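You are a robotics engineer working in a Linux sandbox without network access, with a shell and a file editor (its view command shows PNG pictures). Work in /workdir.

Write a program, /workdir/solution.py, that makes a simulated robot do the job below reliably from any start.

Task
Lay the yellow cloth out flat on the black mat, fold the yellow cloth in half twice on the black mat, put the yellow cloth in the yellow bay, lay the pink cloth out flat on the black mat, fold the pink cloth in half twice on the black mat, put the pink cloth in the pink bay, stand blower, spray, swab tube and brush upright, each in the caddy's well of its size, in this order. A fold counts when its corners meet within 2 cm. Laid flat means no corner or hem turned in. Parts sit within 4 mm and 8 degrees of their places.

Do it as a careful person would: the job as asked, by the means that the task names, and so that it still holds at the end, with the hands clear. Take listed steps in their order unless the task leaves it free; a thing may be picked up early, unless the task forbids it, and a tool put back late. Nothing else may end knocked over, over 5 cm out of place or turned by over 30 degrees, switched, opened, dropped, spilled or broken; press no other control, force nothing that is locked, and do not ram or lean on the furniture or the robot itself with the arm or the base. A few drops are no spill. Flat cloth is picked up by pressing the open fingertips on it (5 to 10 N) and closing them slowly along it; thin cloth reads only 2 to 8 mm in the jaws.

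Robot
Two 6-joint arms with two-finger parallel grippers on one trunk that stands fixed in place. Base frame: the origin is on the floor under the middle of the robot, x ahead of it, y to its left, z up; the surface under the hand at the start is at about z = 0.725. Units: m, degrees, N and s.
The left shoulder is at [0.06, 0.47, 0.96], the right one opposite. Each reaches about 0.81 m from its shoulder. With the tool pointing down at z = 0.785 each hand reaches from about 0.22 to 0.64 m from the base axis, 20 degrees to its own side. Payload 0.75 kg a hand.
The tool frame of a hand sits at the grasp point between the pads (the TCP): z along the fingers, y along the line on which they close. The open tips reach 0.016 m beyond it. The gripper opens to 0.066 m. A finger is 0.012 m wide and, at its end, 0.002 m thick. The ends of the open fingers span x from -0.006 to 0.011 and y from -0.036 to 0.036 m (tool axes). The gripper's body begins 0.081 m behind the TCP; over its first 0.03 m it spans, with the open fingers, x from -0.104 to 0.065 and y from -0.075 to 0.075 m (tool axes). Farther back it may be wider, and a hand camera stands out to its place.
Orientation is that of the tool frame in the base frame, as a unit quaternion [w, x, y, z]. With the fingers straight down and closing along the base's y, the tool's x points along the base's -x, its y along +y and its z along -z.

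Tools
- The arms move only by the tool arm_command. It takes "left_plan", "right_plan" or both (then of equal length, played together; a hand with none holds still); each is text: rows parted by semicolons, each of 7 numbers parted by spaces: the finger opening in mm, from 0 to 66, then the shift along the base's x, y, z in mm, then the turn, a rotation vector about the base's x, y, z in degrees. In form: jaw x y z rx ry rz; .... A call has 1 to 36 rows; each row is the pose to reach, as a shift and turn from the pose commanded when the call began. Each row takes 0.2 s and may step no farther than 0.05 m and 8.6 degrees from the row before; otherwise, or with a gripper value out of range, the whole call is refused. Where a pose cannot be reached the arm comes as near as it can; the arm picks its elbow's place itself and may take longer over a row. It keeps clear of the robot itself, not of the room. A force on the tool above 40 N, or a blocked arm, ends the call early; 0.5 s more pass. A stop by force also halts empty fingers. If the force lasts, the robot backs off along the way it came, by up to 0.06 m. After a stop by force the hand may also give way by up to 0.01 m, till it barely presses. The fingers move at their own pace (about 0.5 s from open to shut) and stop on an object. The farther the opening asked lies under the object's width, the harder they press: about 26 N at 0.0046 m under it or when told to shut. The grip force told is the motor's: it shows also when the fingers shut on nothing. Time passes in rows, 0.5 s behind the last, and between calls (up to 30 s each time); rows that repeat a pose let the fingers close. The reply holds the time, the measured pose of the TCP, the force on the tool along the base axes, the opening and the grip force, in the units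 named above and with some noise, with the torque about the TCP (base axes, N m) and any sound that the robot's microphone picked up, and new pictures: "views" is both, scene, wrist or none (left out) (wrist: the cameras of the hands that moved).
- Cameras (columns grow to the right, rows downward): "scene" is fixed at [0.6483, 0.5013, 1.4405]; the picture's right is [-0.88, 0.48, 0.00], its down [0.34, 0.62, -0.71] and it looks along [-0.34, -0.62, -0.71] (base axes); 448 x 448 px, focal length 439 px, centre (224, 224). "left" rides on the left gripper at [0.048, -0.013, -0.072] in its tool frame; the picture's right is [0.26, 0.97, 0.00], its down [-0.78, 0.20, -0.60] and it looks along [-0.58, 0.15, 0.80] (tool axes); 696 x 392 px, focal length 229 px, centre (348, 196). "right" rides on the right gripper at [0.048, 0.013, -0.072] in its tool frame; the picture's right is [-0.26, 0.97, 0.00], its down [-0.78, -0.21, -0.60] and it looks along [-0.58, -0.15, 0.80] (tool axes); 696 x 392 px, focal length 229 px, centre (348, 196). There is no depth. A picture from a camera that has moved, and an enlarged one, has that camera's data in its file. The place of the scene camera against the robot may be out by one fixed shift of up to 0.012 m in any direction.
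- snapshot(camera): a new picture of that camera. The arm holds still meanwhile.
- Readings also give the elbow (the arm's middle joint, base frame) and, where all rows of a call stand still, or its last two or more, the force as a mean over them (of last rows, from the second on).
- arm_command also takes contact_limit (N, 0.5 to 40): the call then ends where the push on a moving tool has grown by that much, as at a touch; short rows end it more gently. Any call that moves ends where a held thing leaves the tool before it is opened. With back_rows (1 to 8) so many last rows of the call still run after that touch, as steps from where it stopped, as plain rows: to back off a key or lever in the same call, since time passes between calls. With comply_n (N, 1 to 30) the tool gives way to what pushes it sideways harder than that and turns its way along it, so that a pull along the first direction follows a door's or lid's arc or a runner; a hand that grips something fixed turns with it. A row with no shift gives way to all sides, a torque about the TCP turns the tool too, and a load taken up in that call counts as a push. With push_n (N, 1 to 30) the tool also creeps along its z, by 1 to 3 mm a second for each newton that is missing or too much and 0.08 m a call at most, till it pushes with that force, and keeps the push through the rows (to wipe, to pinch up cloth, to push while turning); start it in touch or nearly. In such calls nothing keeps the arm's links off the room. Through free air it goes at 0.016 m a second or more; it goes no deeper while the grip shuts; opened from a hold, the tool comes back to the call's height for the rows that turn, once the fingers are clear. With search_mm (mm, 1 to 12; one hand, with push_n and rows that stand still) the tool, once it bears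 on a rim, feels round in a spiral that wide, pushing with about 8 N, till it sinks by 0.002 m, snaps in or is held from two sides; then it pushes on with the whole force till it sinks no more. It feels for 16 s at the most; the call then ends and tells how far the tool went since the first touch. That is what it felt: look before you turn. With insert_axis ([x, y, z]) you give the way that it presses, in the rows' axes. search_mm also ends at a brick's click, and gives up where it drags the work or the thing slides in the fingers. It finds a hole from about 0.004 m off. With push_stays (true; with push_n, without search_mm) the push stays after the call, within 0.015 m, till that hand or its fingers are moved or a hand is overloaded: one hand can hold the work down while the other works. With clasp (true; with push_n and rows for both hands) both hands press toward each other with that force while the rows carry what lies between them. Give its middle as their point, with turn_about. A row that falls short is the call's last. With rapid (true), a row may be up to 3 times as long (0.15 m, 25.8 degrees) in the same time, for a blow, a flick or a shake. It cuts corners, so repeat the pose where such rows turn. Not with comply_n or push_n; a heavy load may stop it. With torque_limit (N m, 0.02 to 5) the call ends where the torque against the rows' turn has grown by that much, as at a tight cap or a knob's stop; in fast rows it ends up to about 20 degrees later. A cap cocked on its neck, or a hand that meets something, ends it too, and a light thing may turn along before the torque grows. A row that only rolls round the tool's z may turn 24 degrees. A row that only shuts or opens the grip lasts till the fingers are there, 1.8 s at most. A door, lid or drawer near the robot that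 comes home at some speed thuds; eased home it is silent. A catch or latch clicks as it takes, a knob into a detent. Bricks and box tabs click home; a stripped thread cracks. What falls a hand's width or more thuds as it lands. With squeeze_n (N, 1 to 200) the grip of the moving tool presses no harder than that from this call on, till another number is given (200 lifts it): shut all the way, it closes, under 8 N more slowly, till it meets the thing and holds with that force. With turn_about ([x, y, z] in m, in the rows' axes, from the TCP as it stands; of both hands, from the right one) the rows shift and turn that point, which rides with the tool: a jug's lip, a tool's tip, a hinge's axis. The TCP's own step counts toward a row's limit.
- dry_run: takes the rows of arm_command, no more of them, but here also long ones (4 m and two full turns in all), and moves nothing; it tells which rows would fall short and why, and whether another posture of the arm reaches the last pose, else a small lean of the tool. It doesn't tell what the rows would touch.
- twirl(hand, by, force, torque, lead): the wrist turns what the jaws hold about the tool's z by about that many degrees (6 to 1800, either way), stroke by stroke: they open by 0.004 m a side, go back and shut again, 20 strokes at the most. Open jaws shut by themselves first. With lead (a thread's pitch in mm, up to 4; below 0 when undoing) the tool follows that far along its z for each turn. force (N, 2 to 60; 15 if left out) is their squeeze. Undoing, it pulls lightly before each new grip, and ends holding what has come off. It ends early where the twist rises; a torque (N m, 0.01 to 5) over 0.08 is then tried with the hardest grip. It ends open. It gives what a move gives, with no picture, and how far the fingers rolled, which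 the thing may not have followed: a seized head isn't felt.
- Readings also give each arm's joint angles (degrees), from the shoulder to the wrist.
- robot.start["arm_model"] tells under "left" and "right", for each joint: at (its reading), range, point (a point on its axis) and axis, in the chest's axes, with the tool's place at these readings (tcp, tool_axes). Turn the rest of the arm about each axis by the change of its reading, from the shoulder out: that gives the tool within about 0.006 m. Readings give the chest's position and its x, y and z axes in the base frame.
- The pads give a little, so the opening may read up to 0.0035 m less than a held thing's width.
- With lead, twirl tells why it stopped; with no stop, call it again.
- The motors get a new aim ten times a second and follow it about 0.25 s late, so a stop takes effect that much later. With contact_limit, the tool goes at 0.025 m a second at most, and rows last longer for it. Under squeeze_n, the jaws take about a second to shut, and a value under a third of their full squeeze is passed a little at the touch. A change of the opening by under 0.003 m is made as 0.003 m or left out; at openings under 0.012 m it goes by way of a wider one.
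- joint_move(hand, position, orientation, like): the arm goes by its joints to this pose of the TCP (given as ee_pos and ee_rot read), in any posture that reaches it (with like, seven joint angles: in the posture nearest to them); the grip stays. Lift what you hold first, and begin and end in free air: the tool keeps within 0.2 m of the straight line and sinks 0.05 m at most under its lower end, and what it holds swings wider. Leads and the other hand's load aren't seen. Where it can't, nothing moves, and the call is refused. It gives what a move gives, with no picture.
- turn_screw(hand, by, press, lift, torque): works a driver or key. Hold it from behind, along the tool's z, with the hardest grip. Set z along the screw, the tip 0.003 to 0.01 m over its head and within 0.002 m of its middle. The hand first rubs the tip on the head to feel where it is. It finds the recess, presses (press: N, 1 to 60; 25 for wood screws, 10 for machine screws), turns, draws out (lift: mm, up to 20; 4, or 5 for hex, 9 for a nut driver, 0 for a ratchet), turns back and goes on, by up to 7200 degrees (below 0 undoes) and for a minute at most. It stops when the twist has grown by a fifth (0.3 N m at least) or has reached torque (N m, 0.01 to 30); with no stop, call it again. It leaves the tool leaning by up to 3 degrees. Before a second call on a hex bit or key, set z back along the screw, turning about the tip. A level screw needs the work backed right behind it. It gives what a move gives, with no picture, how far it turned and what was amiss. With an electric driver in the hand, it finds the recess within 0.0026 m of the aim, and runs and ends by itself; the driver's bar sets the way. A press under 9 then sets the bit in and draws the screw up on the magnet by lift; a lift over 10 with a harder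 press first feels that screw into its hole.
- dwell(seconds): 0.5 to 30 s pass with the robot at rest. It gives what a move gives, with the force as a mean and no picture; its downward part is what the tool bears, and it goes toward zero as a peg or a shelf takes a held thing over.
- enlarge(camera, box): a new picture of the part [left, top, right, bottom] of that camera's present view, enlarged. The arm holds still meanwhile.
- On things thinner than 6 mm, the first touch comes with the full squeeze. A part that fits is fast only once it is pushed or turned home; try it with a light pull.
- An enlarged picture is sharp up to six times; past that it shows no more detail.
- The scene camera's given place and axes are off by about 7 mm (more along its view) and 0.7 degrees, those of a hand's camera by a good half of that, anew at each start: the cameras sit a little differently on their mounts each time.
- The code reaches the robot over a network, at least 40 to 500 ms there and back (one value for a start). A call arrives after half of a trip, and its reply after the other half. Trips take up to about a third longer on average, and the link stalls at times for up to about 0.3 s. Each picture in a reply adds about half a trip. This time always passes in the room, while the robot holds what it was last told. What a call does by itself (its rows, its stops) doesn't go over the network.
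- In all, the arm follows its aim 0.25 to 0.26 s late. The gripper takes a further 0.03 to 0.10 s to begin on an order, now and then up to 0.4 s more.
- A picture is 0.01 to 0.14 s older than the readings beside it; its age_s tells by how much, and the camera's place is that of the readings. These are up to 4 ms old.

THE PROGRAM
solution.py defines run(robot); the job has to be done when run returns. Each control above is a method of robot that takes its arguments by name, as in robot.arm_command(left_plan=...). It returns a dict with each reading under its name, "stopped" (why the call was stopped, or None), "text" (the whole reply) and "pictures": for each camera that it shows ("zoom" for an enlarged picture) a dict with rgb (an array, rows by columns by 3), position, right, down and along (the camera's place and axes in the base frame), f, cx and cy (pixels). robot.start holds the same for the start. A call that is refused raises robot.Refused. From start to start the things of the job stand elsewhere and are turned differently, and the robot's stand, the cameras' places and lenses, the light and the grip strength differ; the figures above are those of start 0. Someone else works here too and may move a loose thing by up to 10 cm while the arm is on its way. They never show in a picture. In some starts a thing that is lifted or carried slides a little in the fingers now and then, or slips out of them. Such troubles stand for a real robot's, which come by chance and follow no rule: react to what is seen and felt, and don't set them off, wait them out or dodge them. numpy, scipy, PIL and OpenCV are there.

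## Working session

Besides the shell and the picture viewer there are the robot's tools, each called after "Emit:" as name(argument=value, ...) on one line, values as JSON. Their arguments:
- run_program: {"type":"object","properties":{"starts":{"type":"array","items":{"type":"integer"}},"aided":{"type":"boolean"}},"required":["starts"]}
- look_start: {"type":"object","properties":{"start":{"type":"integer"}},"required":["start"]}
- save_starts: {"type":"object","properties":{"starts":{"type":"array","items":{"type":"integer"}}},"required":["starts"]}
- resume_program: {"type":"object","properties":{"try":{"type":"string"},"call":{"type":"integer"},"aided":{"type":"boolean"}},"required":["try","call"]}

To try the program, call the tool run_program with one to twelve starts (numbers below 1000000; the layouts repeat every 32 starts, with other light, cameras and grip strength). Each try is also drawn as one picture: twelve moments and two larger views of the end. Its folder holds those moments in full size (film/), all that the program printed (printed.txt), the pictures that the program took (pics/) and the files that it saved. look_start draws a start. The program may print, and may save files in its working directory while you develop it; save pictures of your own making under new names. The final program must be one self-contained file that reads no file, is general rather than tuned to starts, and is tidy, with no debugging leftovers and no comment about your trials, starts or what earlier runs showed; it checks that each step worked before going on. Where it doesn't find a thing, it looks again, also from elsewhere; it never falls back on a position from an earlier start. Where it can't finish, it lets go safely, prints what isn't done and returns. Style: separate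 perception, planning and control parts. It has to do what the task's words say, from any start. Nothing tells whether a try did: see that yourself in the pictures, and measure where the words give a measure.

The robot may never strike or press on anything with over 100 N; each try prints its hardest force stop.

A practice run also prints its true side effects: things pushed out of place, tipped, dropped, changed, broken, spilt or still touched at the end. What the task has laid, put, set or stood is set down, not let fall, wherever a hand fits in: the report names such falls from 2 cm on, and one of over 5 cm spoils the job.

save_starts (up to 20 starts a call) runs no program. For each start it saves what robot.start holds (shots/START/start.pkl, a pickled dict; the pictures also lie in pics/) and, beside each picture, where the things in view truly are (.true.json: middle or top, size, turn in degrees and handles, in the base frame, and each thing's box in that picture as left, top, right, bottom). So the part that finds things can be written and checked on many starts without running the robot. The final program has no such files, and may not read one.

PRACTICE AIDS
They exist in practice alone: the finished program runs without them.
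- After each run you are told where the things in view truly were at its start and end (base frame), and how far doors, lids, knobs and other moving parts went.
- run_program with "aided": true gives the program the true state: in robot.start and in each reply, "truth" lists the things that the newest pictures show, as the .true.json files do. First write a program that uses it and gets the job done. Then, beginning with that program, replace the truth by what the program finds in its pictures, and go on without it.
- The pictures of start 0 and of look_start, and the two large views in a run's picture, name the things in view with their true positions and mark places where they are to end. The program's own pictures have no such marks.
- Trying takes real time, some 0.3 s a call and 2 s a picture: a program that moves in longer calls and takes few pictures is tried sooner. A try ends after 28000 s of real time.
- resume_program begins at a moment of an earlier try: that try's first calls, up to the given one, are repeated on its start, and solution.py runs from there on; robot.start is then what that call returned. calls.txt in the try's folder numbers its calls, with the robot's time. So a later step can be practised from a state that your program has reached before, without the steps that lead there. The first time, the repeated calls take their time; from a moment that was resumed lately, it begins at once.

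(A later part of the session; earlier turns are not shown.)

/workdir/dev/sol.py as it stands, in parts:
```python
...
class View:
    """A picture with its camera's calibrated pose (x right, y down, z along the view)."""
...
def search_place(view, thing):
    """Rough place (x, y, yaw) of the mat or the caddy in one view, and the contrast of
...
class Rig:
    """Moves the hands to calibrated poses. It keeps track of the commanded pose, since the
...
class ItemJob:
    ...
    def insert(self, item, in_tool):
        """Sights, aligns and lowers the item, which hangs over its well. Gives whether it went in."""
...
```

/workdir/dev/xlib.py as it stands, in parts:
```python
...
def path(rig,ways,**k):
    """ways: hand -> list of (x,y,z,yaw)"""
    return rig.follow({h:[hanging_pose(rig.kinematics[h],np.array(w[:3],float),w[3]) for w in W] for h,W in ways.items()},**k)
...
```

Emit:
run_program(starts=[1,4,5,6,7,8], aided=true)

```text
start 1: the program ran to its end; ended at 234 s after 165 calls; force stops 0; side effects: none; picture: runs/048_start1/film.png
truly, at the start (base frame, m): yellow cloth middle [0.483, 0.14, 0.74], its own corners [[0.381, 0.099, 0.726], [0.451, 0.147, 0.726], [0.557, 0.076, 0.727], [0.478, 0.23, 0.727]], 29% lying open; black mat top [0.45, -0.1, 0.727], turned -90.0 degrees; yellow bay top [0.396, -0.37, 0.729], turned -90.0 degrees; pink cloth middle [0.42, 0.264, 0.741], its own corners [[0.429, 0.337, 0.726], [0.504, 0.282, 0.726], [0.403, 0.32, 0.729], [0.329, 0.294, 0.726]], 27% lying open; pink bay top [0.564, -0.37, 0.729], turned -90.0 degrees; air blower middle [0.328, -0.587, 0.777], turned 1.0 degrees; screen spray middle [0.409, -0.572, 0.777], turned 152.0 degrees; swab tube middle [0.717, -0.471, 0.764],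 turned -161.0 degrees; dusting brush middle [0.51, -0.543, 0.769], turned -119.0 degrees; cleaning caddy middle [0.48, -0.395, 0.739], turned -90.0 degrees
truly, at the end (base frame, m): yellow cloth middle [0.483, 0.14, 0.74], its own corners [[0.381, 0.099, 0.726], [0.451, 0.147, 0.726], [0.557, 0.076, 0.727], [0.478, 0.23, 0.727]], 29% lying open; black mat top [0.45, -0.1, 0.727], turned -90.0 degrees; pink cloth middle [0.42, 0.264, 0.741], its own corners [[0.429, 0.337, 0.726], [0.504, 0.282, 0.726], [0.403, 0.32, 0.729], [0.329, 0.294, 0.726]], 27% lying open; screen spray middle [0.499, -0.481, 0.781], turned 138.0 degrees; swab tube middle [0.446, -0.481, 0.768], turned -118.0 degrees; dusting brush middle [0.396, -0.482, 0.773], turned 129.0 degrees; cleaning caddy middle [0.48, -0.396, 0.739], turned -90.0 degrees; array drive middle [0.365, 0.501, 0.783], turned -90.0 degrees; array drive middle [0.365, 0.473, 0.783], turned -90.0 degrees; array drive middle [0.365, 0.529, 0.783], turned -90.0 degrees; array drive middle [0.365, 0.557, 0.783], turned -90.0 degrees; drive rack middle [0.365, 0.515, 0.74], turned -90.0 degrees; memory module middle [0.484, 0.459, 0.748], turned -90.0 degrees; memory module middle [0.484, 0.541, 0.748], turned -90.0 degrees; controller card middle [0.518, 0.538, 0.76], turned -90.0 degrees; boot stick middle [0.52, 0.458, 0.753], turned -90.0 degrees

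start 4: the program crashed; ended at 65 s after 41 calls; force stops 0; side effects: none; picture: runs/048_start4/film.png
truly, at the start (base frame, m): yellow cloth middle [0.483, 0.14, 0.74], its own corners [[0.381, 0.099, 0.726], [0.451, 0.147, 0.726], [0.557, 0.076, 0.727], [0.478, 0.23, 0.727]], 29% lying open; black mat top [0.45, -0.1, 0.727], turned -90.0 degrees; yellow bay top [0.396, -0.37, 0.729], turned -90.0 degrees; pink cloth middle [0.42, 0.264, 0.741], its own corners [[0.429, 0.337, 0.726], [0.504, 0.282, 0.726], [0.403, 0.32, 0.729], [0.329, 0.294, 0.726]], 27% lying open; pink bay top [0.564, -0.37, 0.729], turned -90.0 degrees; air blower middle [0.317, -0.568, 0.777], turned 101.0 degrees; screen spray middle [0.408, -0.573, 0.777], turned 87.0 degrees; swab tube middle [0.506, -0.566, 0.764], turned 52.0 degrees; dusting brush middle [0.576, -0.543, 0.769], turned -102.0 degrees; cleaning caddy middle [0.48, -0.395, 0.739], turned -90.0 degrees
truly, at the end (base frame, m): yellow cloth middle [0.483, 0.14, 0.74], its own corners [[0.381, 0.099, 0.726], [0.451, 0.147, 0.726], [0.557, 0.076, 0.727], [0.478, 0.23, 0.727]], 29% lying open; black mat top [0.45, -0.1, 0.727], turned -90.0 degrees; yellow bay top [0.396, -0.37, 0.729], turned -90.0 degrees; pink cloth middle [0.42, 0.264, 0.741], its own corners [[0.429, 0.337, 0.726], [0.504, 0.282, 0.726], [0.403, 0.32, 0.729], [0.329, 0.294, 0.726]], 27% lying open; pink bay top [0.564, -0.37, 0.729], turned -90.0 degrees; air blower middle [0.317, -0.568, 0.777], turned 101.0 degrees; screen spray middle [0.408, -0.573, 0.777], turned 87.0 degrees; swab tube middle [0.506, -0.566, 0.764], turned 52.0 degrees; dusting brush middle [0.576, -0.543, 0.769], turned -102.0 degrees; boot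 stick middle [0.52, 0.458, 0.753], turned -90.0 degrees; cooling fan middle [0.562, 0.461, 0.763], turned -90.0 degrees; cooling fan middle [0.562, 0.539, 0.763], turned -90.0 degrees; card rack middle [0.54, 0.5, 0.738], turned -90.0 degrees; cleaning caddy middle [0.48, -0.395, 0.739], turned -90.0 degrees; dust filter middle [0.6, 0.5, 0.761], turned -90.0 degrees
Traceback (most recent call last):
  File "solution.py", line 2223, in run
    try: f(Tap(robot))
         ~^^^^^^^^^^^^
  File "solution.py", line 2287, in run
    rig=Rig(robot); calibrate(rig); job=ItemJob(rig)
                    ~~~~~~~~~^^^^^
  File "solution.py", line 1712, in calibrate
    raise Unfinished(f"the {hand} camera could not be calibrated")
<run_path>.Unfinished: the left camera could not be calibrated

start 5: the program ran to its end; ended at 244 s after 164 calls; force stops 0; side effects: none; picture: runs/048_start5/film.png
truly, at the start (base frame, m): yellow cloth middle [0.483, 0.14, 0.74], its own corners [[0.381, 0.099, 0.726], [0.451, 0.147, 0.726], [0.557, 0.076, 0.727], [0.478, 0.23, 0.727]], 29% lying open; black mat top [0.45, -0.1, 0.727], turned -90.0 degrees; yellow bay top [0.396, -0.37, 0.729], turned -90.0 degrees; pink cloth middle [0.42, 0.263, 0.741], its own corners [[0.429, 0.337, 0.726], [0.504, 0.282, 0.726], [0.403, 0.32, 0.729], [0.329, 0.294, 0.726]], 27% lying open; pink bay top [0.564, -0.37, 0.729], turned -90.0 degrees; air blower middle [0.338, -0.562, 0.777], turned -101.0 degrees; screen spray middle [0.689, -0.55, 0.777], turned -173.0 degrees; swab tube middle [0.424, -0.583, 0.764], turned -47.0 degrees; dusting brush middle [0.569, -0.572, 0.769], turned -64.0 degrees; cleaning caddy middle [0.48, -0.396, 0.739], turned -90.0 degrees
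truly, at the end (base frame, m): yellow cloth middle [0.483, 0.14, 0.74], its own corners [[0.381, 0.099, 0.726], [0.451, 0.147, 0.726], [0.557, 0.076, 0.727], [0.478, 0.23, 0.727]], 29% lying open; black mat top [0.45, -0.1, 0.727], turned -90.0 degrees; yellow bay top [0.396, -0.37, 0.729], turned -90.0 degrees; pink cloth middle [0.42, 0.263, 0.741], its own corners [[0.429, 0.337, 0.726], [0.504, 0.282, 0.726], [0.403, 0.32, 0.729], [0.329, 0.294, 0.726]], 27% lying open; pink bay top [0.564, -0.37, 0.729], turned -90.0 degrees; air blower middle [0.557, -0.481, 0.781], turned -83.0 degrees; screen spray middle [0.5, -0.481, 0.781], turned 163.0 degrees; swab tube middle [0.445, -0.482, 0.768], turned -31.0 degrees; dusting brush middle [0.396, -0.482, 0.773], turned -54.0 degrees; cleaning caddy middle [0.48, -0.396, 0.739], turned -90.0 degrees

start 6: the program ran to its end; ended at 259 s after 163 calls; force stops 0; side effects: none; picture: runs/048_start6/film.png
truly, at the start (base frame, m): yellow cloth middle [0.483, 0.14, 0.74], its own corners [[0.381, 0.099, 0.726], [0.451, 0.147, 0.726], [0.557, 0.076, 0.727], [0.478, 0.23, 0.727]], 29% lying open; black mat top [0.45, -0.1, 0.727], turned -90.0 degrees; yellow bay top [0.396, -0.37, 0.729], turned -90.0 degrees; pink cloth middle [0.42, 0.264, 0.741], its own corners [[0.429, 0.337, 0.726], [0.504, 0.282, 0.726], [0.403, 0.32, 0.729], [0.329, 0.294, 0.726]], 27% lying open; pink bay top [0.564, -0.37, 0.729], turned -90.0 degrees; air blower middle [0.478, -0.556, 0.777], turned 17.0 degrees; screen spray middle [0.333, -0.579, 0.777], turned 79.0 degrees; swab tube middle [0.284, -0.59, 0.764], turned -89.0 degrees; dusting brush middle [0.423, -0.568, 0.769], turned -57.0 degrees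; cleaning caddy middle [0.48, -0.395, 0.739], turned -90.0 degrees
truly, at the end (base frame, m): yellow cloth middle [0.483, 0.14, 0.74], its own corners [[0.381, 0.099, 0.726], [0.451, 0.147, 0.726], [0.557, 0.076, 0.727], [0.478, 0.23, 0.727]], 29% lying open; black mat top [0.45, -0.1, 0.727], turned -90.0 degrees; yellow bay top [0.396, -0.37, 0.729], turned -90.0 degrees; pink cloth middle [0.42, 0.264, 0.741], its own corners [[0.429, 0.337, 0.726], [0.504, 0.282, 0.726], [0.403, 0.32, 0.729], [0.329, 0.294, 0.726]], 27% lying open; pink bay top [0.564, -0.37, 0.729], turned -90.0 degrees; air blower middle [0.557, -0.481, 0.781], turned 28.0 degrees; screen spray middle [0.5, -0.482, 0.781], turned 84.0 degrees; swab tube middle [0.446, -0.481, 0.768], turned -62.0 degrees; dusting brush middle [0.396, -0.48, 0.773], turned -45.0 degrees; cleaning caddy middle [0.48, -0.396, 0.739], turned -90.0 degrees; array drive middle [0.365, 0.501, 0.783], turned -90.0 degrees; array drive middle [0.365, 0.473, 0.783], turned -90.0 degrees; array drive middle [0.365, 0.529, 0.783], turned -90.0 degrees; array drive middle [0.365, 0.557, 0.783], turned -90.0 degrees; drive rack middle [0.365, 0.515, 0.74], turned -90.0 degrees; memory module middle [0.484, 0.459, 0.748], turned -90.0 degrees

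start 7: the program ran to its end; ended at 210 s after 154 calls; force stops 0; side effects: none; picture: runs/048_start7/film.png
truly, at the start (base frame, m): yellow cloth middle [0.433, 0.14, 0.74], its own corners [[0.331, 0.099, 0.726], [0.401, 0.147, 0.726], [0.507, 0.076, 0.727], [0.428, 0.23, 0.727]], 29% lying open; black mat top [0.4, -0.1, 0.727], turned -90.0 degrees; yellow bay top [0.346, -0.37, 0.729], turned -90.0 degrees; pink cloth middle [0.37, 0.263, 0.741], its own corners [[0.379, 0.337, 0.726], [0.454, 0.282, 0.726], [0.353, 0.32, 0.729], [0.279, 0.294, 0.726]], 27% lying open; pink bay top [0.514, -0.37, 0.729], turned -90.0 degrees; air blower middle [0.263, -0.557, 0.777], turned -145.0 degrees; screen spray middle [0.36, -0.563, 0.777], turned 160.0 degrees; swab tube middle [0.445, -0.565, 0.764], turned 55.0 degrees; dusting brush middle [0.517, -0.583, 0.769], turned -94.0 degrees; cleaning caddy middle [0.43, -0.396, 0.739], turned -90.0 degrees
truly, at the end (base frame, m): yellow cloth middle [0.433, 0.14, 0.74], its own corners [[0.331, 0.099, 0.726], [0.401, 0.147, 0.726], [0.507, 0.076, 0.727], [0.428, 0.23, 0.727]], 29% lying open; black mat top [0.4, -0.1, 0.727], turned -90.0 degrees; yellow bay top [0.346, -0.37, 0.729], turned -90.0 degrees; pink cloth middle [0.37, 0.263, 0.741], its own corners [[0.379, 0.337, 0.726], [0.454, 0.282, 0.726], [0.353, 0.32, 0.729], [0.279, 0.294, 0.726]], 27% lying open; pink bay top [0.514, -0.37, 0.729], turned -90.0 degrees; air blower middle [0.507, -0.481, 0.781], turned -122.0 degrees; screen spray middle [0.449, -0.481, 0.781], turned 176.0 degrees; swab tube middle [0.396, -0.481, 0.768], turned 67.0 degrees; dusting brush middle [0.346, -0.482, 0.773], turned -82.0 degrees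; cleaning caddy middle [0.43, -0.396, 0.739], turned -90.0 degrees; array drive middle [0.315, 0.473, 0.783], turned -90.0 degrees; drive rack middle [0.315, 0.515, 0.74], turned -90.0 degrees

start 8: the program ran to its end; ended at 238 s after 161 calls; force stops 0; side effects: none; picture: runs/048_start8/film.png
truly, at the start (base frame, m): yellow cloth middle [0.483, 0.14, 0.74], its own corners [[0.381, 0.099, 0.726], [0.451, 0.147, 0.726], [0.557, 0.076, 0.727], [0.478, 0.23, 0.727]], 29% lying open; black mat top [0.45, -0.1, 0.727], turned -90.0 degrees; yellow bay top [0.396, -0.37, 0.729], turned -90.0 degrees; pink cloth middle [0.42, 0.263, 0.741], its own corners [[0.429, 0.337, 0.726], [0.504, 0.282, 0.726], [0.403, 0.32, 0.729], [0.329, 0.294, 0.726]], 27% lying open; pink bay top [0.564, -0.37, 0.729], turned -90.0 degrees; air blower middle [0.301, -0.55, 0.777], turned -26.0 degrees; screen spray middle [0.397, -0.565, 0.777], turned 86.0 degrees; swab tube middle [0.486, -0.576, 0.764], turned -156.0 degrees; dusting brush middle [0.591, -0.569, 0.769], turned -117.0 degrees; cleaning caddy middle [0.48, -0.396, 0.739], turned -90.0 degrees
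truly, at the end (base frame, m): yellow cloth middle [0.483, 0.14, 0.74], its own corners [[0.381, 0.099, 0.726], [0.451, 0.147, 0.726], [0.557, 0.076, 0.727], [0.478, 0.23, 0.727]], 29% lying open; black mat top [0.45, -0.1, 0.727], turned -90.0 degrees; yellow bay top [0.396, -0.37, 0.729], turned -90.0 degrees; pink cloth middle [0.42, 0.263, 0.741], its own corners [[0.429, 0.337, 0.726], [0.504, 0.282, 0.726], [0.403, 0.32, 0.729], [0.329, 0.294, 0.726]], 27% lying open; pink bay top [0.564, -0.37, 0.729], turned -90.0 degrees; air blower middle [0.558, -0.482, 0.781], turned -9.0 degrees; screen spray middle [0.499, -0.482, 0.781], turned 100.0 degrees; swab tube middle [0.446, -0.481, 0.768], turned -145.0 degrees; dusting brush middle [0.396, -0.482, 0.773], turned -105.0 degrees; cleaning caddy middle [0.48, -0.396, 0.739], turned -90.0 degrees; array drive middle [0.365, 0.473, 0.783], turned -90.0 degrees; drive rack middle [0.365, 0.515, 0.74], turned -90.0 degrees
```

```bash
cd /workdir; cat runs/048_start4/dbg.txt | cut -c1-300 | head -8; grep -h -E "^\[[0-9]+ [0-9]+s\] (left|right) " runs/04[38]*/dbg.txt | cut -c1-200; grep -h -E "NOT TAKEN|PUT BACK|STOP|RECOVER|UNFIN" runs/048*/dbg.txt; ls runs/048_start4/pics | head -50 | tr '\n' ' '
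```

```text
[3 5s] mat 0.10495556890964508 [ 0.735   0.21   -0.5236]
[3 5s] caddy 0.12697789072990417 [ 0.47  -0.375  0.   ]
[41 65s] left 102 [array([ 1.1, -0.3, -0.2, -2.3, -2.3, -2.2]), array([-0.8, -2.4, -1.3, -4.6, -1.5,  0.9]), array([-0.5, -0.2, -0.3]), array([ 746.6,  147.9, -619.9]), array([ 483.1, -384.4,  -29.2])]
[41 65s] Traceback (most recent call last):
  File "solution.py", line 2223, in run
    try: f(Tap(robot))
         ~^^^^^^^^^^^^
  File "solution.py", line 2287, in run
[41 73s] left 587 [array([-0.9, -0. ,  0.3,  0.3, -0.1, -0.7]), array([ 0.5,  1.9,  4.8,  1.4, -3.1, -1.7]), array([ 0.1, -0.8,  0. ]), array([455.5, -95.8,  14. ]), array([ 488.3, -365.2,   12.6])]
[41 73s] right 1074 [array([ 0.3,  0.2, -0.4,  0.5, -2.1,  1.7]), array([ 4.7,  0. , -3.3, -2.3, -1.8,  0.2]), array([-0.1,  0.8,  0.4]), array([455.5, -95.8,  14. ]), array([ 488.3, -365.2,   12.6])]
[41 54s] left 736 [array([ 0.9, -0.1,  0.6, -1.7, -0.9, -1.1]), array([-3.9, -2.9,  0.5, -1.2, -2.9, -0.3]), array([-0.2, -0.3,  0.6]), array([ 395.4, -101.5,   -6.1]), array([ 423. , -370.9,   -6.7])
[41 54s] right 858 [array([-0.8,  0.1,  0.1,  1.5,  1.8, -4.1]), array([-1.9,  0.8, 10. , -3.2, -7.1, -8.8]), array([0.3, 0.3, 0.6]), array([ 395.4, -101.5,   -6.1]), array([ 423. , -370.9,   -6.7])]
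[41 69s] left 679 [array([-0.4, -0.2,  0.3,  1.7, -1.1, -0.7]), array([-1.6,  0.5, -4.4,  0.7,  0.9,  1.4]), array([-0.2,  0.2, -0.7]), array([ 450.1, -151.6,   -2.7]), array([ 479.4, -421.2,   -0.7])
[41 69s] right 1092 [array([-1. ,  0.1,  0.2,  2.4, -0. , -2.2]), array([ 2.7, -0.2, -5.9, -7.6, -1.9, -3.6]), array([ 0.1, -0.3,  3.7]), array([ 450.1, -151.6,   -2.7]), array([ 479.4, -421.2,   -0.7
[41 58s] left 460 [array([-0.3,  0.2, -0.3, -0.1,  1.9,  1.4]), array([-0.1,  1.5, 10.6, -2.7, -5.2, -5.4]), array([ 0.1, -0.8, -0.7]), array([448.9, -97.8,   7. ]), array([ 479.8, -367.8,    5.3])]
[41 58s] right 1002 [array([ 0.8,  0.3, -0.3, -1.2, -0. , -2. ]), array([ 1.8,  1.1, -3.1,  2. , -4.1, -5.5]), array([-0.1,  0.8,  0.9]), array([448.9, -97.8,   7. ]), array([ 479.8, -367.8,    5.3])]
[41 60s] left 648 [array([-0.5, -0.4,  0.3,  0.3, -1.4,  1.4]), array([ 2. ,  1.4,  1.8, -5.5, -4.2, -4.8]), array([ 0.1,  0.2, -2. ]), array([459.5, -97.4,   9.1]), array([ 491.1, -367.1,    7. ])]
[41 60s] right 1105 [array([ 0.3,  0.3, -0.8,  0.2, -1.9,  1.3]), array([ 3.2, -4.1,  1.6, -0.2, -2.1, -0.4]), array([ 0. , -0.3, -0.9]), array([459.5, -97.4,   9.1]), array([ 491.1, -367.1,    7. ])]
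[41 59s] left 679 [array([ 1.6, -0. ,  0.6, -6.4, -0.4,  1.3]), array([-0.1, -3.2,  1.3, -1.4,  0.8, -0.1]), array([-0.2, -1.3, -0.4]), array([451.8, -95.8,   6. ]), array([ 483.1, -365.7,    6.1])]
[41 59s] right 995 [array([-0.1,  0.1, -0.1,  1.2, -1. , -3.8]), array([-0.2,  3.7, -8.2,  2.2, -3.7, -6.1]), array([0.2, 1.3, 0.6]), array([451.8, -95.8,   6. ]), array([ 483.1, -365.7,    6.1])]
[45 61s] left 690 [array([-0.4, -0.1,  0.4,  2.1, -0.3,  0.6]), array([ 0.7, -1.4,  4.9,  0.5,  2.1,  1.2]), array([0.1, 0.5, 0. ]), array([ 446.7, -103.6,   -1.1]), array([ 476. , -373.5,   -0.3])]
[45 61s] right 1020 [array([ 0.7,  0.6, -0.2, -2.7,  1.3,  1.6]), array([ 3.4,  0. , -2.3, -1.9,  0.8,  1.5]), array([-0.1, -0.5,  3.3]), array([ 446.7, -103.6,   -1.1]), array([ 476. , -373.5,   -0.3
[41 65s] left 102 [array([ 1.1, -0.3, -0.2, -2.3, -2.3, -2.2]), array([-0.8, -2.4, -1.3, -4.6, -1.5,  0.9]), array([-0.5, -0.2, -0.3]), array([ 746.6,  147.9, -619.9]), array([ 483.1, -384.4,  -29.2])
[41 54s] left 725 [array([-1.8, -0.4,  0.4,  3.3,  1.4,  2.2]), array([ -0.4,  -3.7,   2. , -11.3,   0.7,  -1.5]), array([ 0.2,  0.6, -0.8]), array([453. , -96.7,  15.1]), array([ 486.3, -366.2,   16.
[41 54s] right 1036 [array([ 0.7,  0.5, -0.6, -0.1, -1.9, -1.2]), array([ 5.2, -1.5, -2.8, -4.3, -2.7, -3.6]), array([-0.2, -0.7,  2. ]), array([453. , -96.7,  15.1]), array([ 486.3, -366.2,   16.7])]
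[41 60s] left 672 [array([-0.8, -0.3,  0.1,  2.5,  1.8,  0.1]), array([-1.6, -3. ,  5.3,  2.1, -5.9, -4.2]), array([-0.1,  1.3, -1.1]), array([444.2, -99.4,   4.1]), array([ 475.7, -369. ,    5. ])]
[41 60s] right 1064 [array([-0.9,  0.4, -0.5,  3.2,  1.9, -2.4]), array([ 0.7, -2. ,  1.9, -2.6, -1.2, -2.9]), array([ 0. , -1.3,  2.4]), array([444.2, -99.4,   4.1]), array([ 475.7, -369. ,    5. ])]
[41 54s] left 595 [array([ 1.2,  0.3, -0.9,  0. , -1.2, -0.2]), array([-2.6,  2.7, -0.4, -4.5,  3.2,  3. ]), array([-0.2,  0.3, -3.2]), array([ 398.8, -106.7,  -16.8]), array([ 422.8, -376.4,  -21.4])
[41 54s] right 774 [array([-0.7,  0.2, -0.3, -0.6,  3.1, -0.9]), array([ 3.9,  6.3,  3.2,  0.8,  0.7, -1.3]), array([ 0.3, -0.4, -0.3]), array([ 398.8, -106.7,  -16.8]), array([ 422.8, -376.4,  -21.4]
[41 58s] left 762 [array([ 1.3, -0.3,  0.2, -4. , -1. , -6.1]), array([ 0.2, -3.6,  0.3,  1.6, -5.6,  1.1]), array([-0.1, -2.3, -3. ]), array([452.2, -99.6,   0.7]), array([ 481.9, -369.6,    3. ])]
[41 58s] right 999 [array([ 0.5,  0.2,  0.2, -1.8, -1. , -2.6]), array([ 3.4, -4. , -4.2, -4.8, -9.8, -9.4]), array([0. , 2.3, 3.1]), array([452.2, -99.6,   0.7]), array([ 481.9, -369.6,    3. ])]
000_left.json 000_left.png 000_right.json 000_right.png 000_scene.json 000_scene.png 004_right.json 004_right.png 006_right.json 006_right.png 009_right.json 009_right.png 011_right.json 011_right.png 014_right.json 014_right.png 016_right.json 016_right.png 019_right.json 019_right.png 021_right.json 021_right.png 024_right.json 024_right.png 026_right.json 026_right.png 030_left.json 030_left.png 033_left.json 033_left.png 035_left.json 035_left.png 038_left.json 038_left.png 040_left.json 040_left.png 043_left.json 043_left.png 045_left.json 045_left.png 048_left.json 048_left.png 050_left.json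 050_left.png 
```

```bash
cd /workdir; for k in hover round over homed seated; do echo == $k; grep -h " $k " runs/048*/dbg.txt | cut -d' ' -f3- | sed -e "s/{.*//" -e "s/'//g" | cut -c1-135 | head -20; done
```

```text
== hover
hover 0.96 [-0.8, 1.1, 0.0] 
hover 0.98 [0.2, 0.9, 0.0] 
hover 0.83 [-1.0, 1.2, 0.0] 
hover 0.73 [-1.9, -0.7, 0.0] 
hover 0.92 [0.2, 1.7, 0.0] 
hover 0.97 [-1.0, 1.9, 0.0] 
hover 1.0 [0.7, 1.9, 0.0] 
hover 0.84 [-1.8, 0.4, 0.0] 
hover 0.92 [0.6, 0.2, 0.0] 
hover 0.93 [1.0, -0.4, 0.0] 
hover 1.0 [1.9, -0.2, 0.0] 
hover 0.95 [-0.6, -0.3, 0.0] 
hover 0.99 [-0.1, 0.6, 0.0] 
hover 0.86 [0.7, -0.0, 0.0] 
hover 0.99 [-0.2, 0.7, 0.0] 
hover 0.88 [0.8, 0.4, 0.0] 
hover 0.97 [0.6, 1.0, 0.0] 
hover 0.8 [1.0, 0.2, 0.0] 
hover 0.99 [0.8, 0.9, 0.0] 
hover 0.87 [0.3, 2.1, 0.0] 
== round
round 0.96 [0.1, -0.2, 1.0] [-2, 4]
round 0.91 [-1.2, 1.1, -0.5] [-2, 2]
round 0.68 [-1.6, -0.4, 1.8] [-3, 1]
round 0.64 [0.0, -0.6, 0.8] [-2, -1]
round 0.92 [0.4, -1.6, 0.4] [0, 2]
round 0.89 [1.5, 0.8, 0.1] [1, 1]
round 0.82 [0.3, -0.2, 0.3] [0, 2]
round 0.93 [-0.8, 0.7, 0.7] [-1, 1]
round 0.94 [0.6, 1.0, 0.7] [-1, 2]
round 0.68 [0.5, -0.6, -0.9] [0, 2]
round 0.68 [1.6, -2.2, -0.0] [2, 0]
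round 0.69 [0.5, 0.3, 0.6] [2, 0]
round 0.84 [0.1, 0.2, 0.5] [0, 0]
round 0.95 [0.9, 1.2, -0.4] [2, 1]
round 0.81 [-0.5, 0.2, -0.4] [2, 1]
round 0.74 [0.6, 0.9, 0.3] [2, 2]
round 0.86 [-0.1, 1.1, -0.7] [1, 2]
round 0.87 [0.9, 0.5, 0.7] [0, 3]
round 0.77 [1.5, 0.2, 0.2] [1, 3]
round 0.72 [0.8, -0.5, 0.6] [1, 1]
== over
over match 0.94 clear 0.43 slid [-0.3, -0.0, -5.1] tilt [2.6 0. ] well [-0.4, 0.8] off [0.5, -4.1, 22.9] (true, [0.0, -5.0], foot, 782.
over match 0.99 clear 0.45 slid [-1.3, 2.1, -0.2] tilt [ 1.2 -0.3] well [-0.4, 0.8] off [-0.6, -0.7, 25.8] (true, [-1.0, -1.0], foot, 7
over match 1.00 clear 0.64 slid [0.1, 0.8, -2.4] tilt [2.7 0.9] well [-0.8, -0.4] off [-1.8, 1.1, 38.9] (true, [-2.0, 0.0], foot, 792.0
over match 0.96 clear 0.67 slid [1.4, 1.4, -1.4] tilt [-1.7  1. ] well [-0.4, 0.4] off [3.6, -1.7, 31.8] (true, [2.0, -2.0], foot, 784.
over match 0.85 clear 0.48 slid [-1.4, -0.3, -3.7] tilt [2.2 0.1] well [0.0, 1.6] off [0.7, -5.0, 24.0] (true, [0.0, -5.0], foot, 781.0
over match 0.95 clear 0.57 slid [-3.2, 2.2, -1.3] tilt [ 1.6 -0.4] well [-0.4, 0.0] off [0.1, -0.4, 36.3] (true, [0.0, -2.0], foot, 788
over match 0.96 clear 0.55 slid [-2.0, 0.6, -0.2] tilt [ 2.1 -0.4] well [-0.8, 0.4] off [0.5, -0.6, 28.4] (true, [0.0, -2.0], foot, 782
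over match 0.85 clear 0.70 slid [-0.9, 0.6, -0.5] tilt [0.1 0.3] well [-0.8, 0.8] off [4.5, -0.9, 37.0] (true, [4.0, -2.0], foot, 790.0
over match 0.93 clear 0.43 slid [1.2, 0.3, -2.3] tilt [ 2.  -0.4] well [0.4, 0.8] off [-0.4, -1.9, 26.1] (true, [-1.0, -3.0], foot, 782
over match 0.96 clear 0.46 slid [-0.6, 0.5, 2.9] tilt [0.7 0.7] well [-0.4, 0.0] off [-1.1, -2.2, 33.6] (true, [-1.0, -4.0], foot, 785.
over match 0.97 clear 0.54 slid [-3.7, 1.0, 0.4] tilt [ 0.9 -0.1] well [0.8, 0.4] off [1.3, -3.1, 30.3] (true, [1.0, -4.0], foot, 783.0
over match 0.90 clear 0.72 slid [-2.1, 0.8, 1.8] tilt [-0.6 -0.1] well [-0.4, 0.4] off [6.7, -4.1, 34.0] (true, [6.0, -5.0], foot, 785.
over match 0.88 clear 0.35 slid [-0.0, -0.3, -5.2] tilt [ 2.  -0.8] well [-0.4, 0.4] off [0.1, -0.8, 19.1] (true, [0.0, -1.0], foot, 77
over match 0.84 clear 0.42 slid [-0.0, 0.9, -0.3] tilt [ 0.5 -0.4] well [-1.2, 0.4] off [0.1, -2.7, 29.2] (true, [0.0, -4.0], foot, 782
over match 0.98 clear 0.63 slid [0.2, 0.5, -1.9] tilt [ 0.4 -0.4] well [-1.2, 1.2] off [8.8, -4.2, 33.0] (true, [7.0, -5.0], foot, 787.
over match 0.86 clear 0.65 slid [1.4, 0.5, -0.9] tilt [ 0.  -0.5] well [-0.8, 0.8] off [5.0, -3.6, 33.7] (true, [4.0, -4.0], foot, 788.
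over match 0.91 clear 0.43 slid [0.9, 1.1, -5.4] tilt [3.1 0.2] well [0.8, 1.2] off [1.2, -1.5, 22.1] (true, [0.0, -2.0], foot, 782.0, 
over match 0.98 clear 0.48 slid [-1.3, 2.0, -0.1] tilt [1.5 0.2] well [1.2, 2.4] off [0.2, -3.3, 27.4] (true, [0.0, -5.0], foot, 781.0,
over match 0.92 clear 0.66 slid [-0.2, 2.0, -2.4] tilt [1.6 0.3] well [0.4, 3.2] off [6.5, -2.4, 31.0] (true, [5.0, -3.0], foot, 786.0,
over match 0.99 clear 0.69 slid [-1.5, 2.3, -2.8] tilt [0.9 0.6] well [0.4, 3.6] off [3.8, -4.7, 33.9] (true, [3.0, -5.0], foot, 789.0,
== homed
homed (true, [0.0, -1.0], foot, 763.0, tilt, 1)
homed (true, [1.0, 1.0], foot, 759.0, tilt, 1)
homed (true, [0.0, -2.0], foot, 760.0, tilt, 1)
homed (true, [-3.0, 1.0], foot, 754.0, tilt, 5)
homed (true, [1.0, 0.0], foot, 762.0, tilt, 1)
homed (true, [0.0, -1.0], foot, 757.0, tilt, 1)
homed (true, [0.0, -1.0], foot, 759.0, tilt, 0)
homed (true, [-1.0, -1.0], foot, 757.0, tilt, 2)
homed (true, [1.0, -1.0], foot, 762.0, tilt, 0)
homed (true, [1.0, 0.0], foot, 756.0, tilt, 1)
homed (true, [-1.0, -1.0], foot, 759.0, tilt, 1)
homed (true, [0.0, -1.0], foot, 754.0, tilt, 1)
homed (true, [0.0, -1.0], foot, 761.0, tilt, 1)
homed (true, [0.0, -1.0], foot, 757.0, tilt, 0)
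homed (true, [-1.0, 0.0], foot, 759.0, tilt, 1)
homed (true, [-1.0, -1.0], foot, 759.0, tilt, 1)
homed (true, [-4.0, -1.0], foot, 763.0, tilt, 3)
homed (true, [0.0, -1.0], foot, 760.0, tilt, 0)
homed (true, [-2.0, 0.0], foot, 760.0, tilt, 1)
homed (true, [-1.0, 0.0], foot, 761.0, tilt, 1)
== seated
seated 0.95 [-0.8, 0.1] (true, [1.0, -1.0], foot, 729.0, tilt, 0)
seated 0.89 [-0.1, -0.6] (true, [-1.0, -1.0], foot, 729.0, tilt, 0)
seated 0.75 [0.1, -0.4] (true, [0.0, -1.0], foot, 729.0, tilt, 0)
seated 0.82 [1.2, -1.5] (true, [0.0, -2.0], foot, 729.0, tilt, 0)
seated 0.93 [-1.0, 0.5] (true, [0.0, -1.0], foot, 729.0, tilt, 0)
seated 0.93 [1.7, -0.7] (true, [0.0, -1.0], foot, 729.0, tilt, 0)
seated 0.93 [0.2, -1.0] (true, [-1.0, -2.0], foot, 729.0, tilt, 0)
seated 0.71 [1.1, -1.3] (true, [0.0, -2.0], foot, 729.0, tilt, 0)
seated 0.91 [-0.9, 0.2] (true, [0.0, -2.0], foot, 729.0, tilt, 0)
seated 0.7 [1.3, -0.8] (true, [0.0, -2.0], foot, 729.0, tilt, 0)
seated 0.94 [0.4, -0.6] (true, [0.0, -1.0], foot, 729.0, tilt, 0)
seated 0.7 [1.1, 0.3] (true, [0.0, 0.0], foot, 729.0, tilt, 0)
seated 0.96 [-1.2, 0.4] (true, [0.0, -1.0], foot, 729.0, tilt, 0)
seated 0.83 [-0.5, -0.5] (true, [-1.0, -1.0], foot, 729.0, tilt, 0)
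seated 0.9 [0.6, -0.4] (true, [0.0, -1.0], foot, 729.0, tilt, 0)
seated 0.68 [0.0, -0.8] (true, [-0.0, -2.0], foot, 729.0, tilt, 0)
seated 0.81 [-0.9, -0.7] (true, [1.0, -2.0], foot, 729.0, tilt, 0)
seated 0.82 [-0.1, -0.2] (true, [-1.0, -2.0], foot, 729.0, tilt, 0)
seated 0.73 [-0.1, 0.0] (true, [0.0, -1.0], foot, 729.0, tilt, 0)
seated 0.71 [0.5, -1.1] (true, [0.0, -2.0], foot, 729.0, tilt, 0)
```

```bash
cd /workdir; grep -A22 "holds brush" runs/048_start1/dbg.txt | cut -c1-200; python3 - <<'E'
import cv2,numpy as np
a=cv2.imread('runs/048_start4/pics/004_right.png'); b=cv2.imread('runs/048_start4/pics/000_scene.png')
cv2.imwrite('view/a.png',np.hstack([a,cv2.resize(b,(392,392))]))
E
grep -h -E "\] (mat|caddy) " runs/04[3-8]*/dbg.txt | awk '{printf "%s %.3f; ",$3,$4}'
```

```text
[143 203s] holds brush [(95, 5, 45), (-17, 5, 31)]
[145 206s] hover 0.73 [-1.9, -0.7, 0.0] {}
[151 213s] round 0.64 [0.0, -0.6, 0.8] [-2, -1]
[154 216s] shut {'right': ([505, -545, 754], [-0.3, -0.2, 0.1], 18.7)}
[156 222s] carried None at 0.773 {'right': ([394, -485, 815], [0.2, -0.2, -1.8], 18.7)}
[157 222s] over match 0.96 clear 0.67 slid [1.4, 1.4, -1.4] tilt [-1.7  1. ] well [-0.4, 0.4] off [3.6, -1.7, 31.8] ('true', [2.0, -2.0], 'foot', 784.0, 'tilt', 3)
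[158 224s] home [-4.5, -0.7, -8.2] [ 1.   2.3 -0.6]
[159 226s] home [-0.7, -0.4, 2.4] [ 0.9  2.2 -0.6]
[159 226s] homed ('true', [-3.0, 1.0], 'foot', 754.0, 'tilt', 5)
[160 228s] lower 10.6 miss [1.9, -0.2, 2.9] [0.5 0.7 1.3] 18.7
[161 229s] lower 16.0 miss [1.6, -0.5, 0.6] [0.9 0.4 1.7] 18.7
[165 234s] seated 0.82 [1.2, -1.5] ('true', [0.0, -2.0], 'foot', 729.0, 'tilt', 0)
[165 234s] real time 299 cpu 20
mat 0.158; caddy 0.210; mat 0.136; caddy 0.219; mat 0.150; caddy 0.242; mat 0.150; caddy 0.187; mat 0.150; caddy 0.218; mat 0.134; caddy 0.212; mat 0.124; caddy 0.189; mat 0.146; caddy 0.165; mat 0.150; caddy 0.160; mat 0.145; caddy 0.203; mat 0.146; caddy 0.165; mat 0.150; caddy 0.211; mat 0.135; caddy 0.203; mat 0.150; caddy 0.160; mat 0.150; caddy 0.199; mat 0.150; caddy 0.160; mat 0.145; caddy 0.082; mat 0.203; caddy 0.064; mat 0.128; caddy 0.105; mat 0.150; caddy 0.163; mat 0.150; caddy 0.115; mat 0.150; caddy 0.103; mat 0.145; caddy 0.082; mat 0.203; caddy 0.063; mat 0.128; caddy 0.105; mat 0.105; caddy 0.127; mat 0.150; caddy 0.155; mat 0.134; caddy 0.111; mat 0.111; caddy 0.151; mat 0.141; caddy 0.121; 
```

View /workdir/view/a.png

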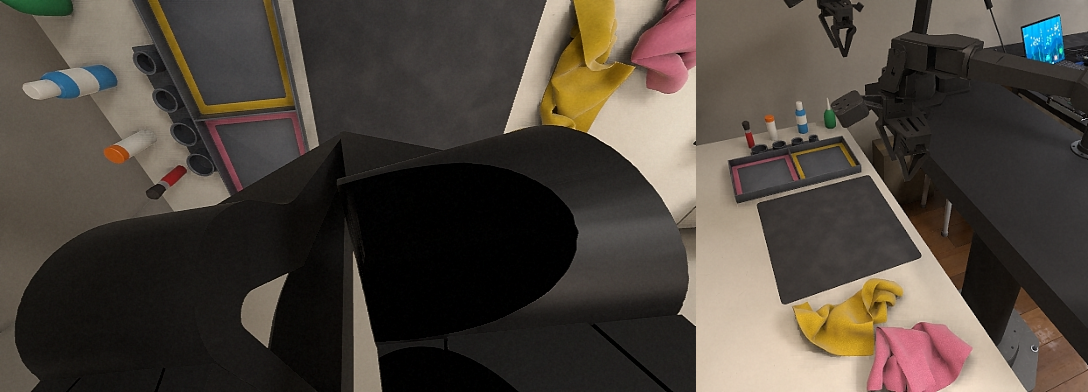

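```bash
cd /workdir; cat dev/t10.py; cat > dev/t12.py <<'E'
import sys,pickle,glob,json; sys.path.insert(0,'/workdir/dev')
from sol import *
class R: pass
out=[]
for s in list(range(34))+[64,1000,5007]:
    r=R(); r.start=pickle.load(open(f'shots/{s}/start.pkl','rb')); rig=Rig(r); v=View(r.start['pictures']['scene'],'scene',rig.calibration,r.start)
    T=json.load(open(glob.glob(f'shots/{s}/pics/*scene.true.json')[0])); T=T['things'] if isinstance(T,dict) else T; T={t['name']:t for t in T}
    m=np.array(T['black mat']['top'][:2]) if 'black mat' in T else np.zeros(2)
    (a,p),(b,q)=search_place(v,'mat'),search_place(v,'caddy')
    print(s,'%.2f'%a,np.round(1000*(p[:2]-m)).astype(int),round(np.degrees(p[2])),'| %.2f'%b,np.round(1000*(q[:2]-m-[0.03,-0.27])).astype(int),round(np.degrees(q[2])),end=';  ')
E
python3 dev/t12.py
```

```text
import sys,pickle,glob; sys.path.insert(0,'/workdir/dev')
from sol import *
import json
st=pickle.load(open('shots/0/start.pkl','rb')); kin={h:Kinematics(st['arm_model'][h],np.array(st['chest position'])) for h in HANDS}
for r in sorted(glob.glob('runs/04[346]_*')):
    L=pickle.load(open(r+'/log.pkl','rb')); rep=[x for x in L if x[0]==2][0][3]
    cal=Calibration(kin,st); cp=read_pose(rep,'right')@cal.in_tool['right']; pic=dict(st['pictures']['right'],position=cp.p,right=cp.R[:,0],down=cp.R[:,1],along=cp.R[:,2]); pic['rgb']=cv2.imread(sorted(glob.glob(r+'/pics/*_right.png'))[1])[...,::-1].copy()
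    v=View(pic,'right',Calibration(kin,st),rep); c,p=search_place(v,'caddy'); u=v.project(np.array([[p[0]+a,p[1]+b,0.73] for a in (-.2,.2) for b in (-.12,.12)]))[0]; cv2.fillConvexPoly(v.rgb,cv2.convexHull(u.astype(np.int32)),(60,60,60)); print(r[-8:],'%.2f'%c,'false %.3f'%search_place(v,'caddy')[0],end=' | ')
0 0.30 [10 -5] 0 | 0.13 [ 10 -10] 0;  1 0.25 [25  0] 0 | 0.07 [20  0] 0;  2 0.28 [10 15] 0 | 0.13 [10 15] 0;  3 0.19 [-15  -5] 0 | 0.08 [-15 -10] 0;  4 0.22 [ 20 -25] -90 | 0.13 [ 15 -25] 0;  5 0.28 [-10 -15] 0 | 0.12 [-15 -25] 0;  6 0.30 [-10 -35] 0 | 0.13 [-15 -45] 0;  7 0.28 [ -5 -25] 0 | 0.14 [-10 -30] 0;  8 0.30 [ -5 -10] 0 | 0.14 [-5 -5] 0;  9 0.30 [ 5 20] 0 | 0.13 [10 30] 0;  10 0.24 [  5 -25] 0 | 0.17 [5 0] 0;  11 0.26 [-10 -20] 0 | 0.11 [-10 -35] 0;  12 0.28 [  0 -25] 0 | 0.13 [  0 -30] 0;  13 0.30 [10  0] 0 | 0.13 [10  0] 0;  14 0.28 [  0 -25] 0 | 0.08 [  0 -35] 0;  15 0.23 [-15  15] 0 | 0.10 [-5 15] 0;  16 0.26 [-10  15] 0 | 0.15 [-10  15] 0;  17 0.22 [-20 -35] 0 | 0.09 [-10 -10] 0;  18 0.17 [10  0] 0 | 0.12 [15  0] 0;  19 0.30 [-10 -10] 0 | 0.14 [-10   0] 0;  20 0.29 [ -5 -20] 0 | 0.12 [ -5 -30] 0;  21 0.30 [-10   5] 0 | 0.12 [-10   5] 0;  22 0.30 [5 0] 0 | 0.12 [5 0] 0;  23 0.30 [20 10] 0 | 0.13 [25 15] 0;  24 0.23 [ 10 -35] 0 | 0.16 [10  0] 0;  25 0.20 [-20  -5] 0 | 0.18 [-15  -5] 0;  26 0.30 [  5 -10] 0 | 0.12 [  5 -10] 0;  27 0.27 [-15 -15] 0 | 0.15 [-10 -20] 0;  28 0.30 [-5  0] 0 | 0.12 [-10   5] 0;  29 0.25 [ 395 -145] 0 | 0.19 [ 395 -145] 0;  30 0.30 [-10  -5] 0 | 0.12 [-15 -15] 0;  31 0.30 [-15  25] 0 | 0.12 [-10  30] 0;  32 0.29 [ -5 -20] 0 | 0.13 [-10 -25] 0;  33 0.28 [-20   0] 0 | 0.17 [-15   0] 0;  64 0.30 [-20   0] 0 | 0.12 [-20   0] 0;  1000 0.26 [10 10] 0 | 0.18 [ 5 10] 0;  5007 0.30 [ 10 -10] 0 | 0.14 [ 10 -15] 0;  
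```

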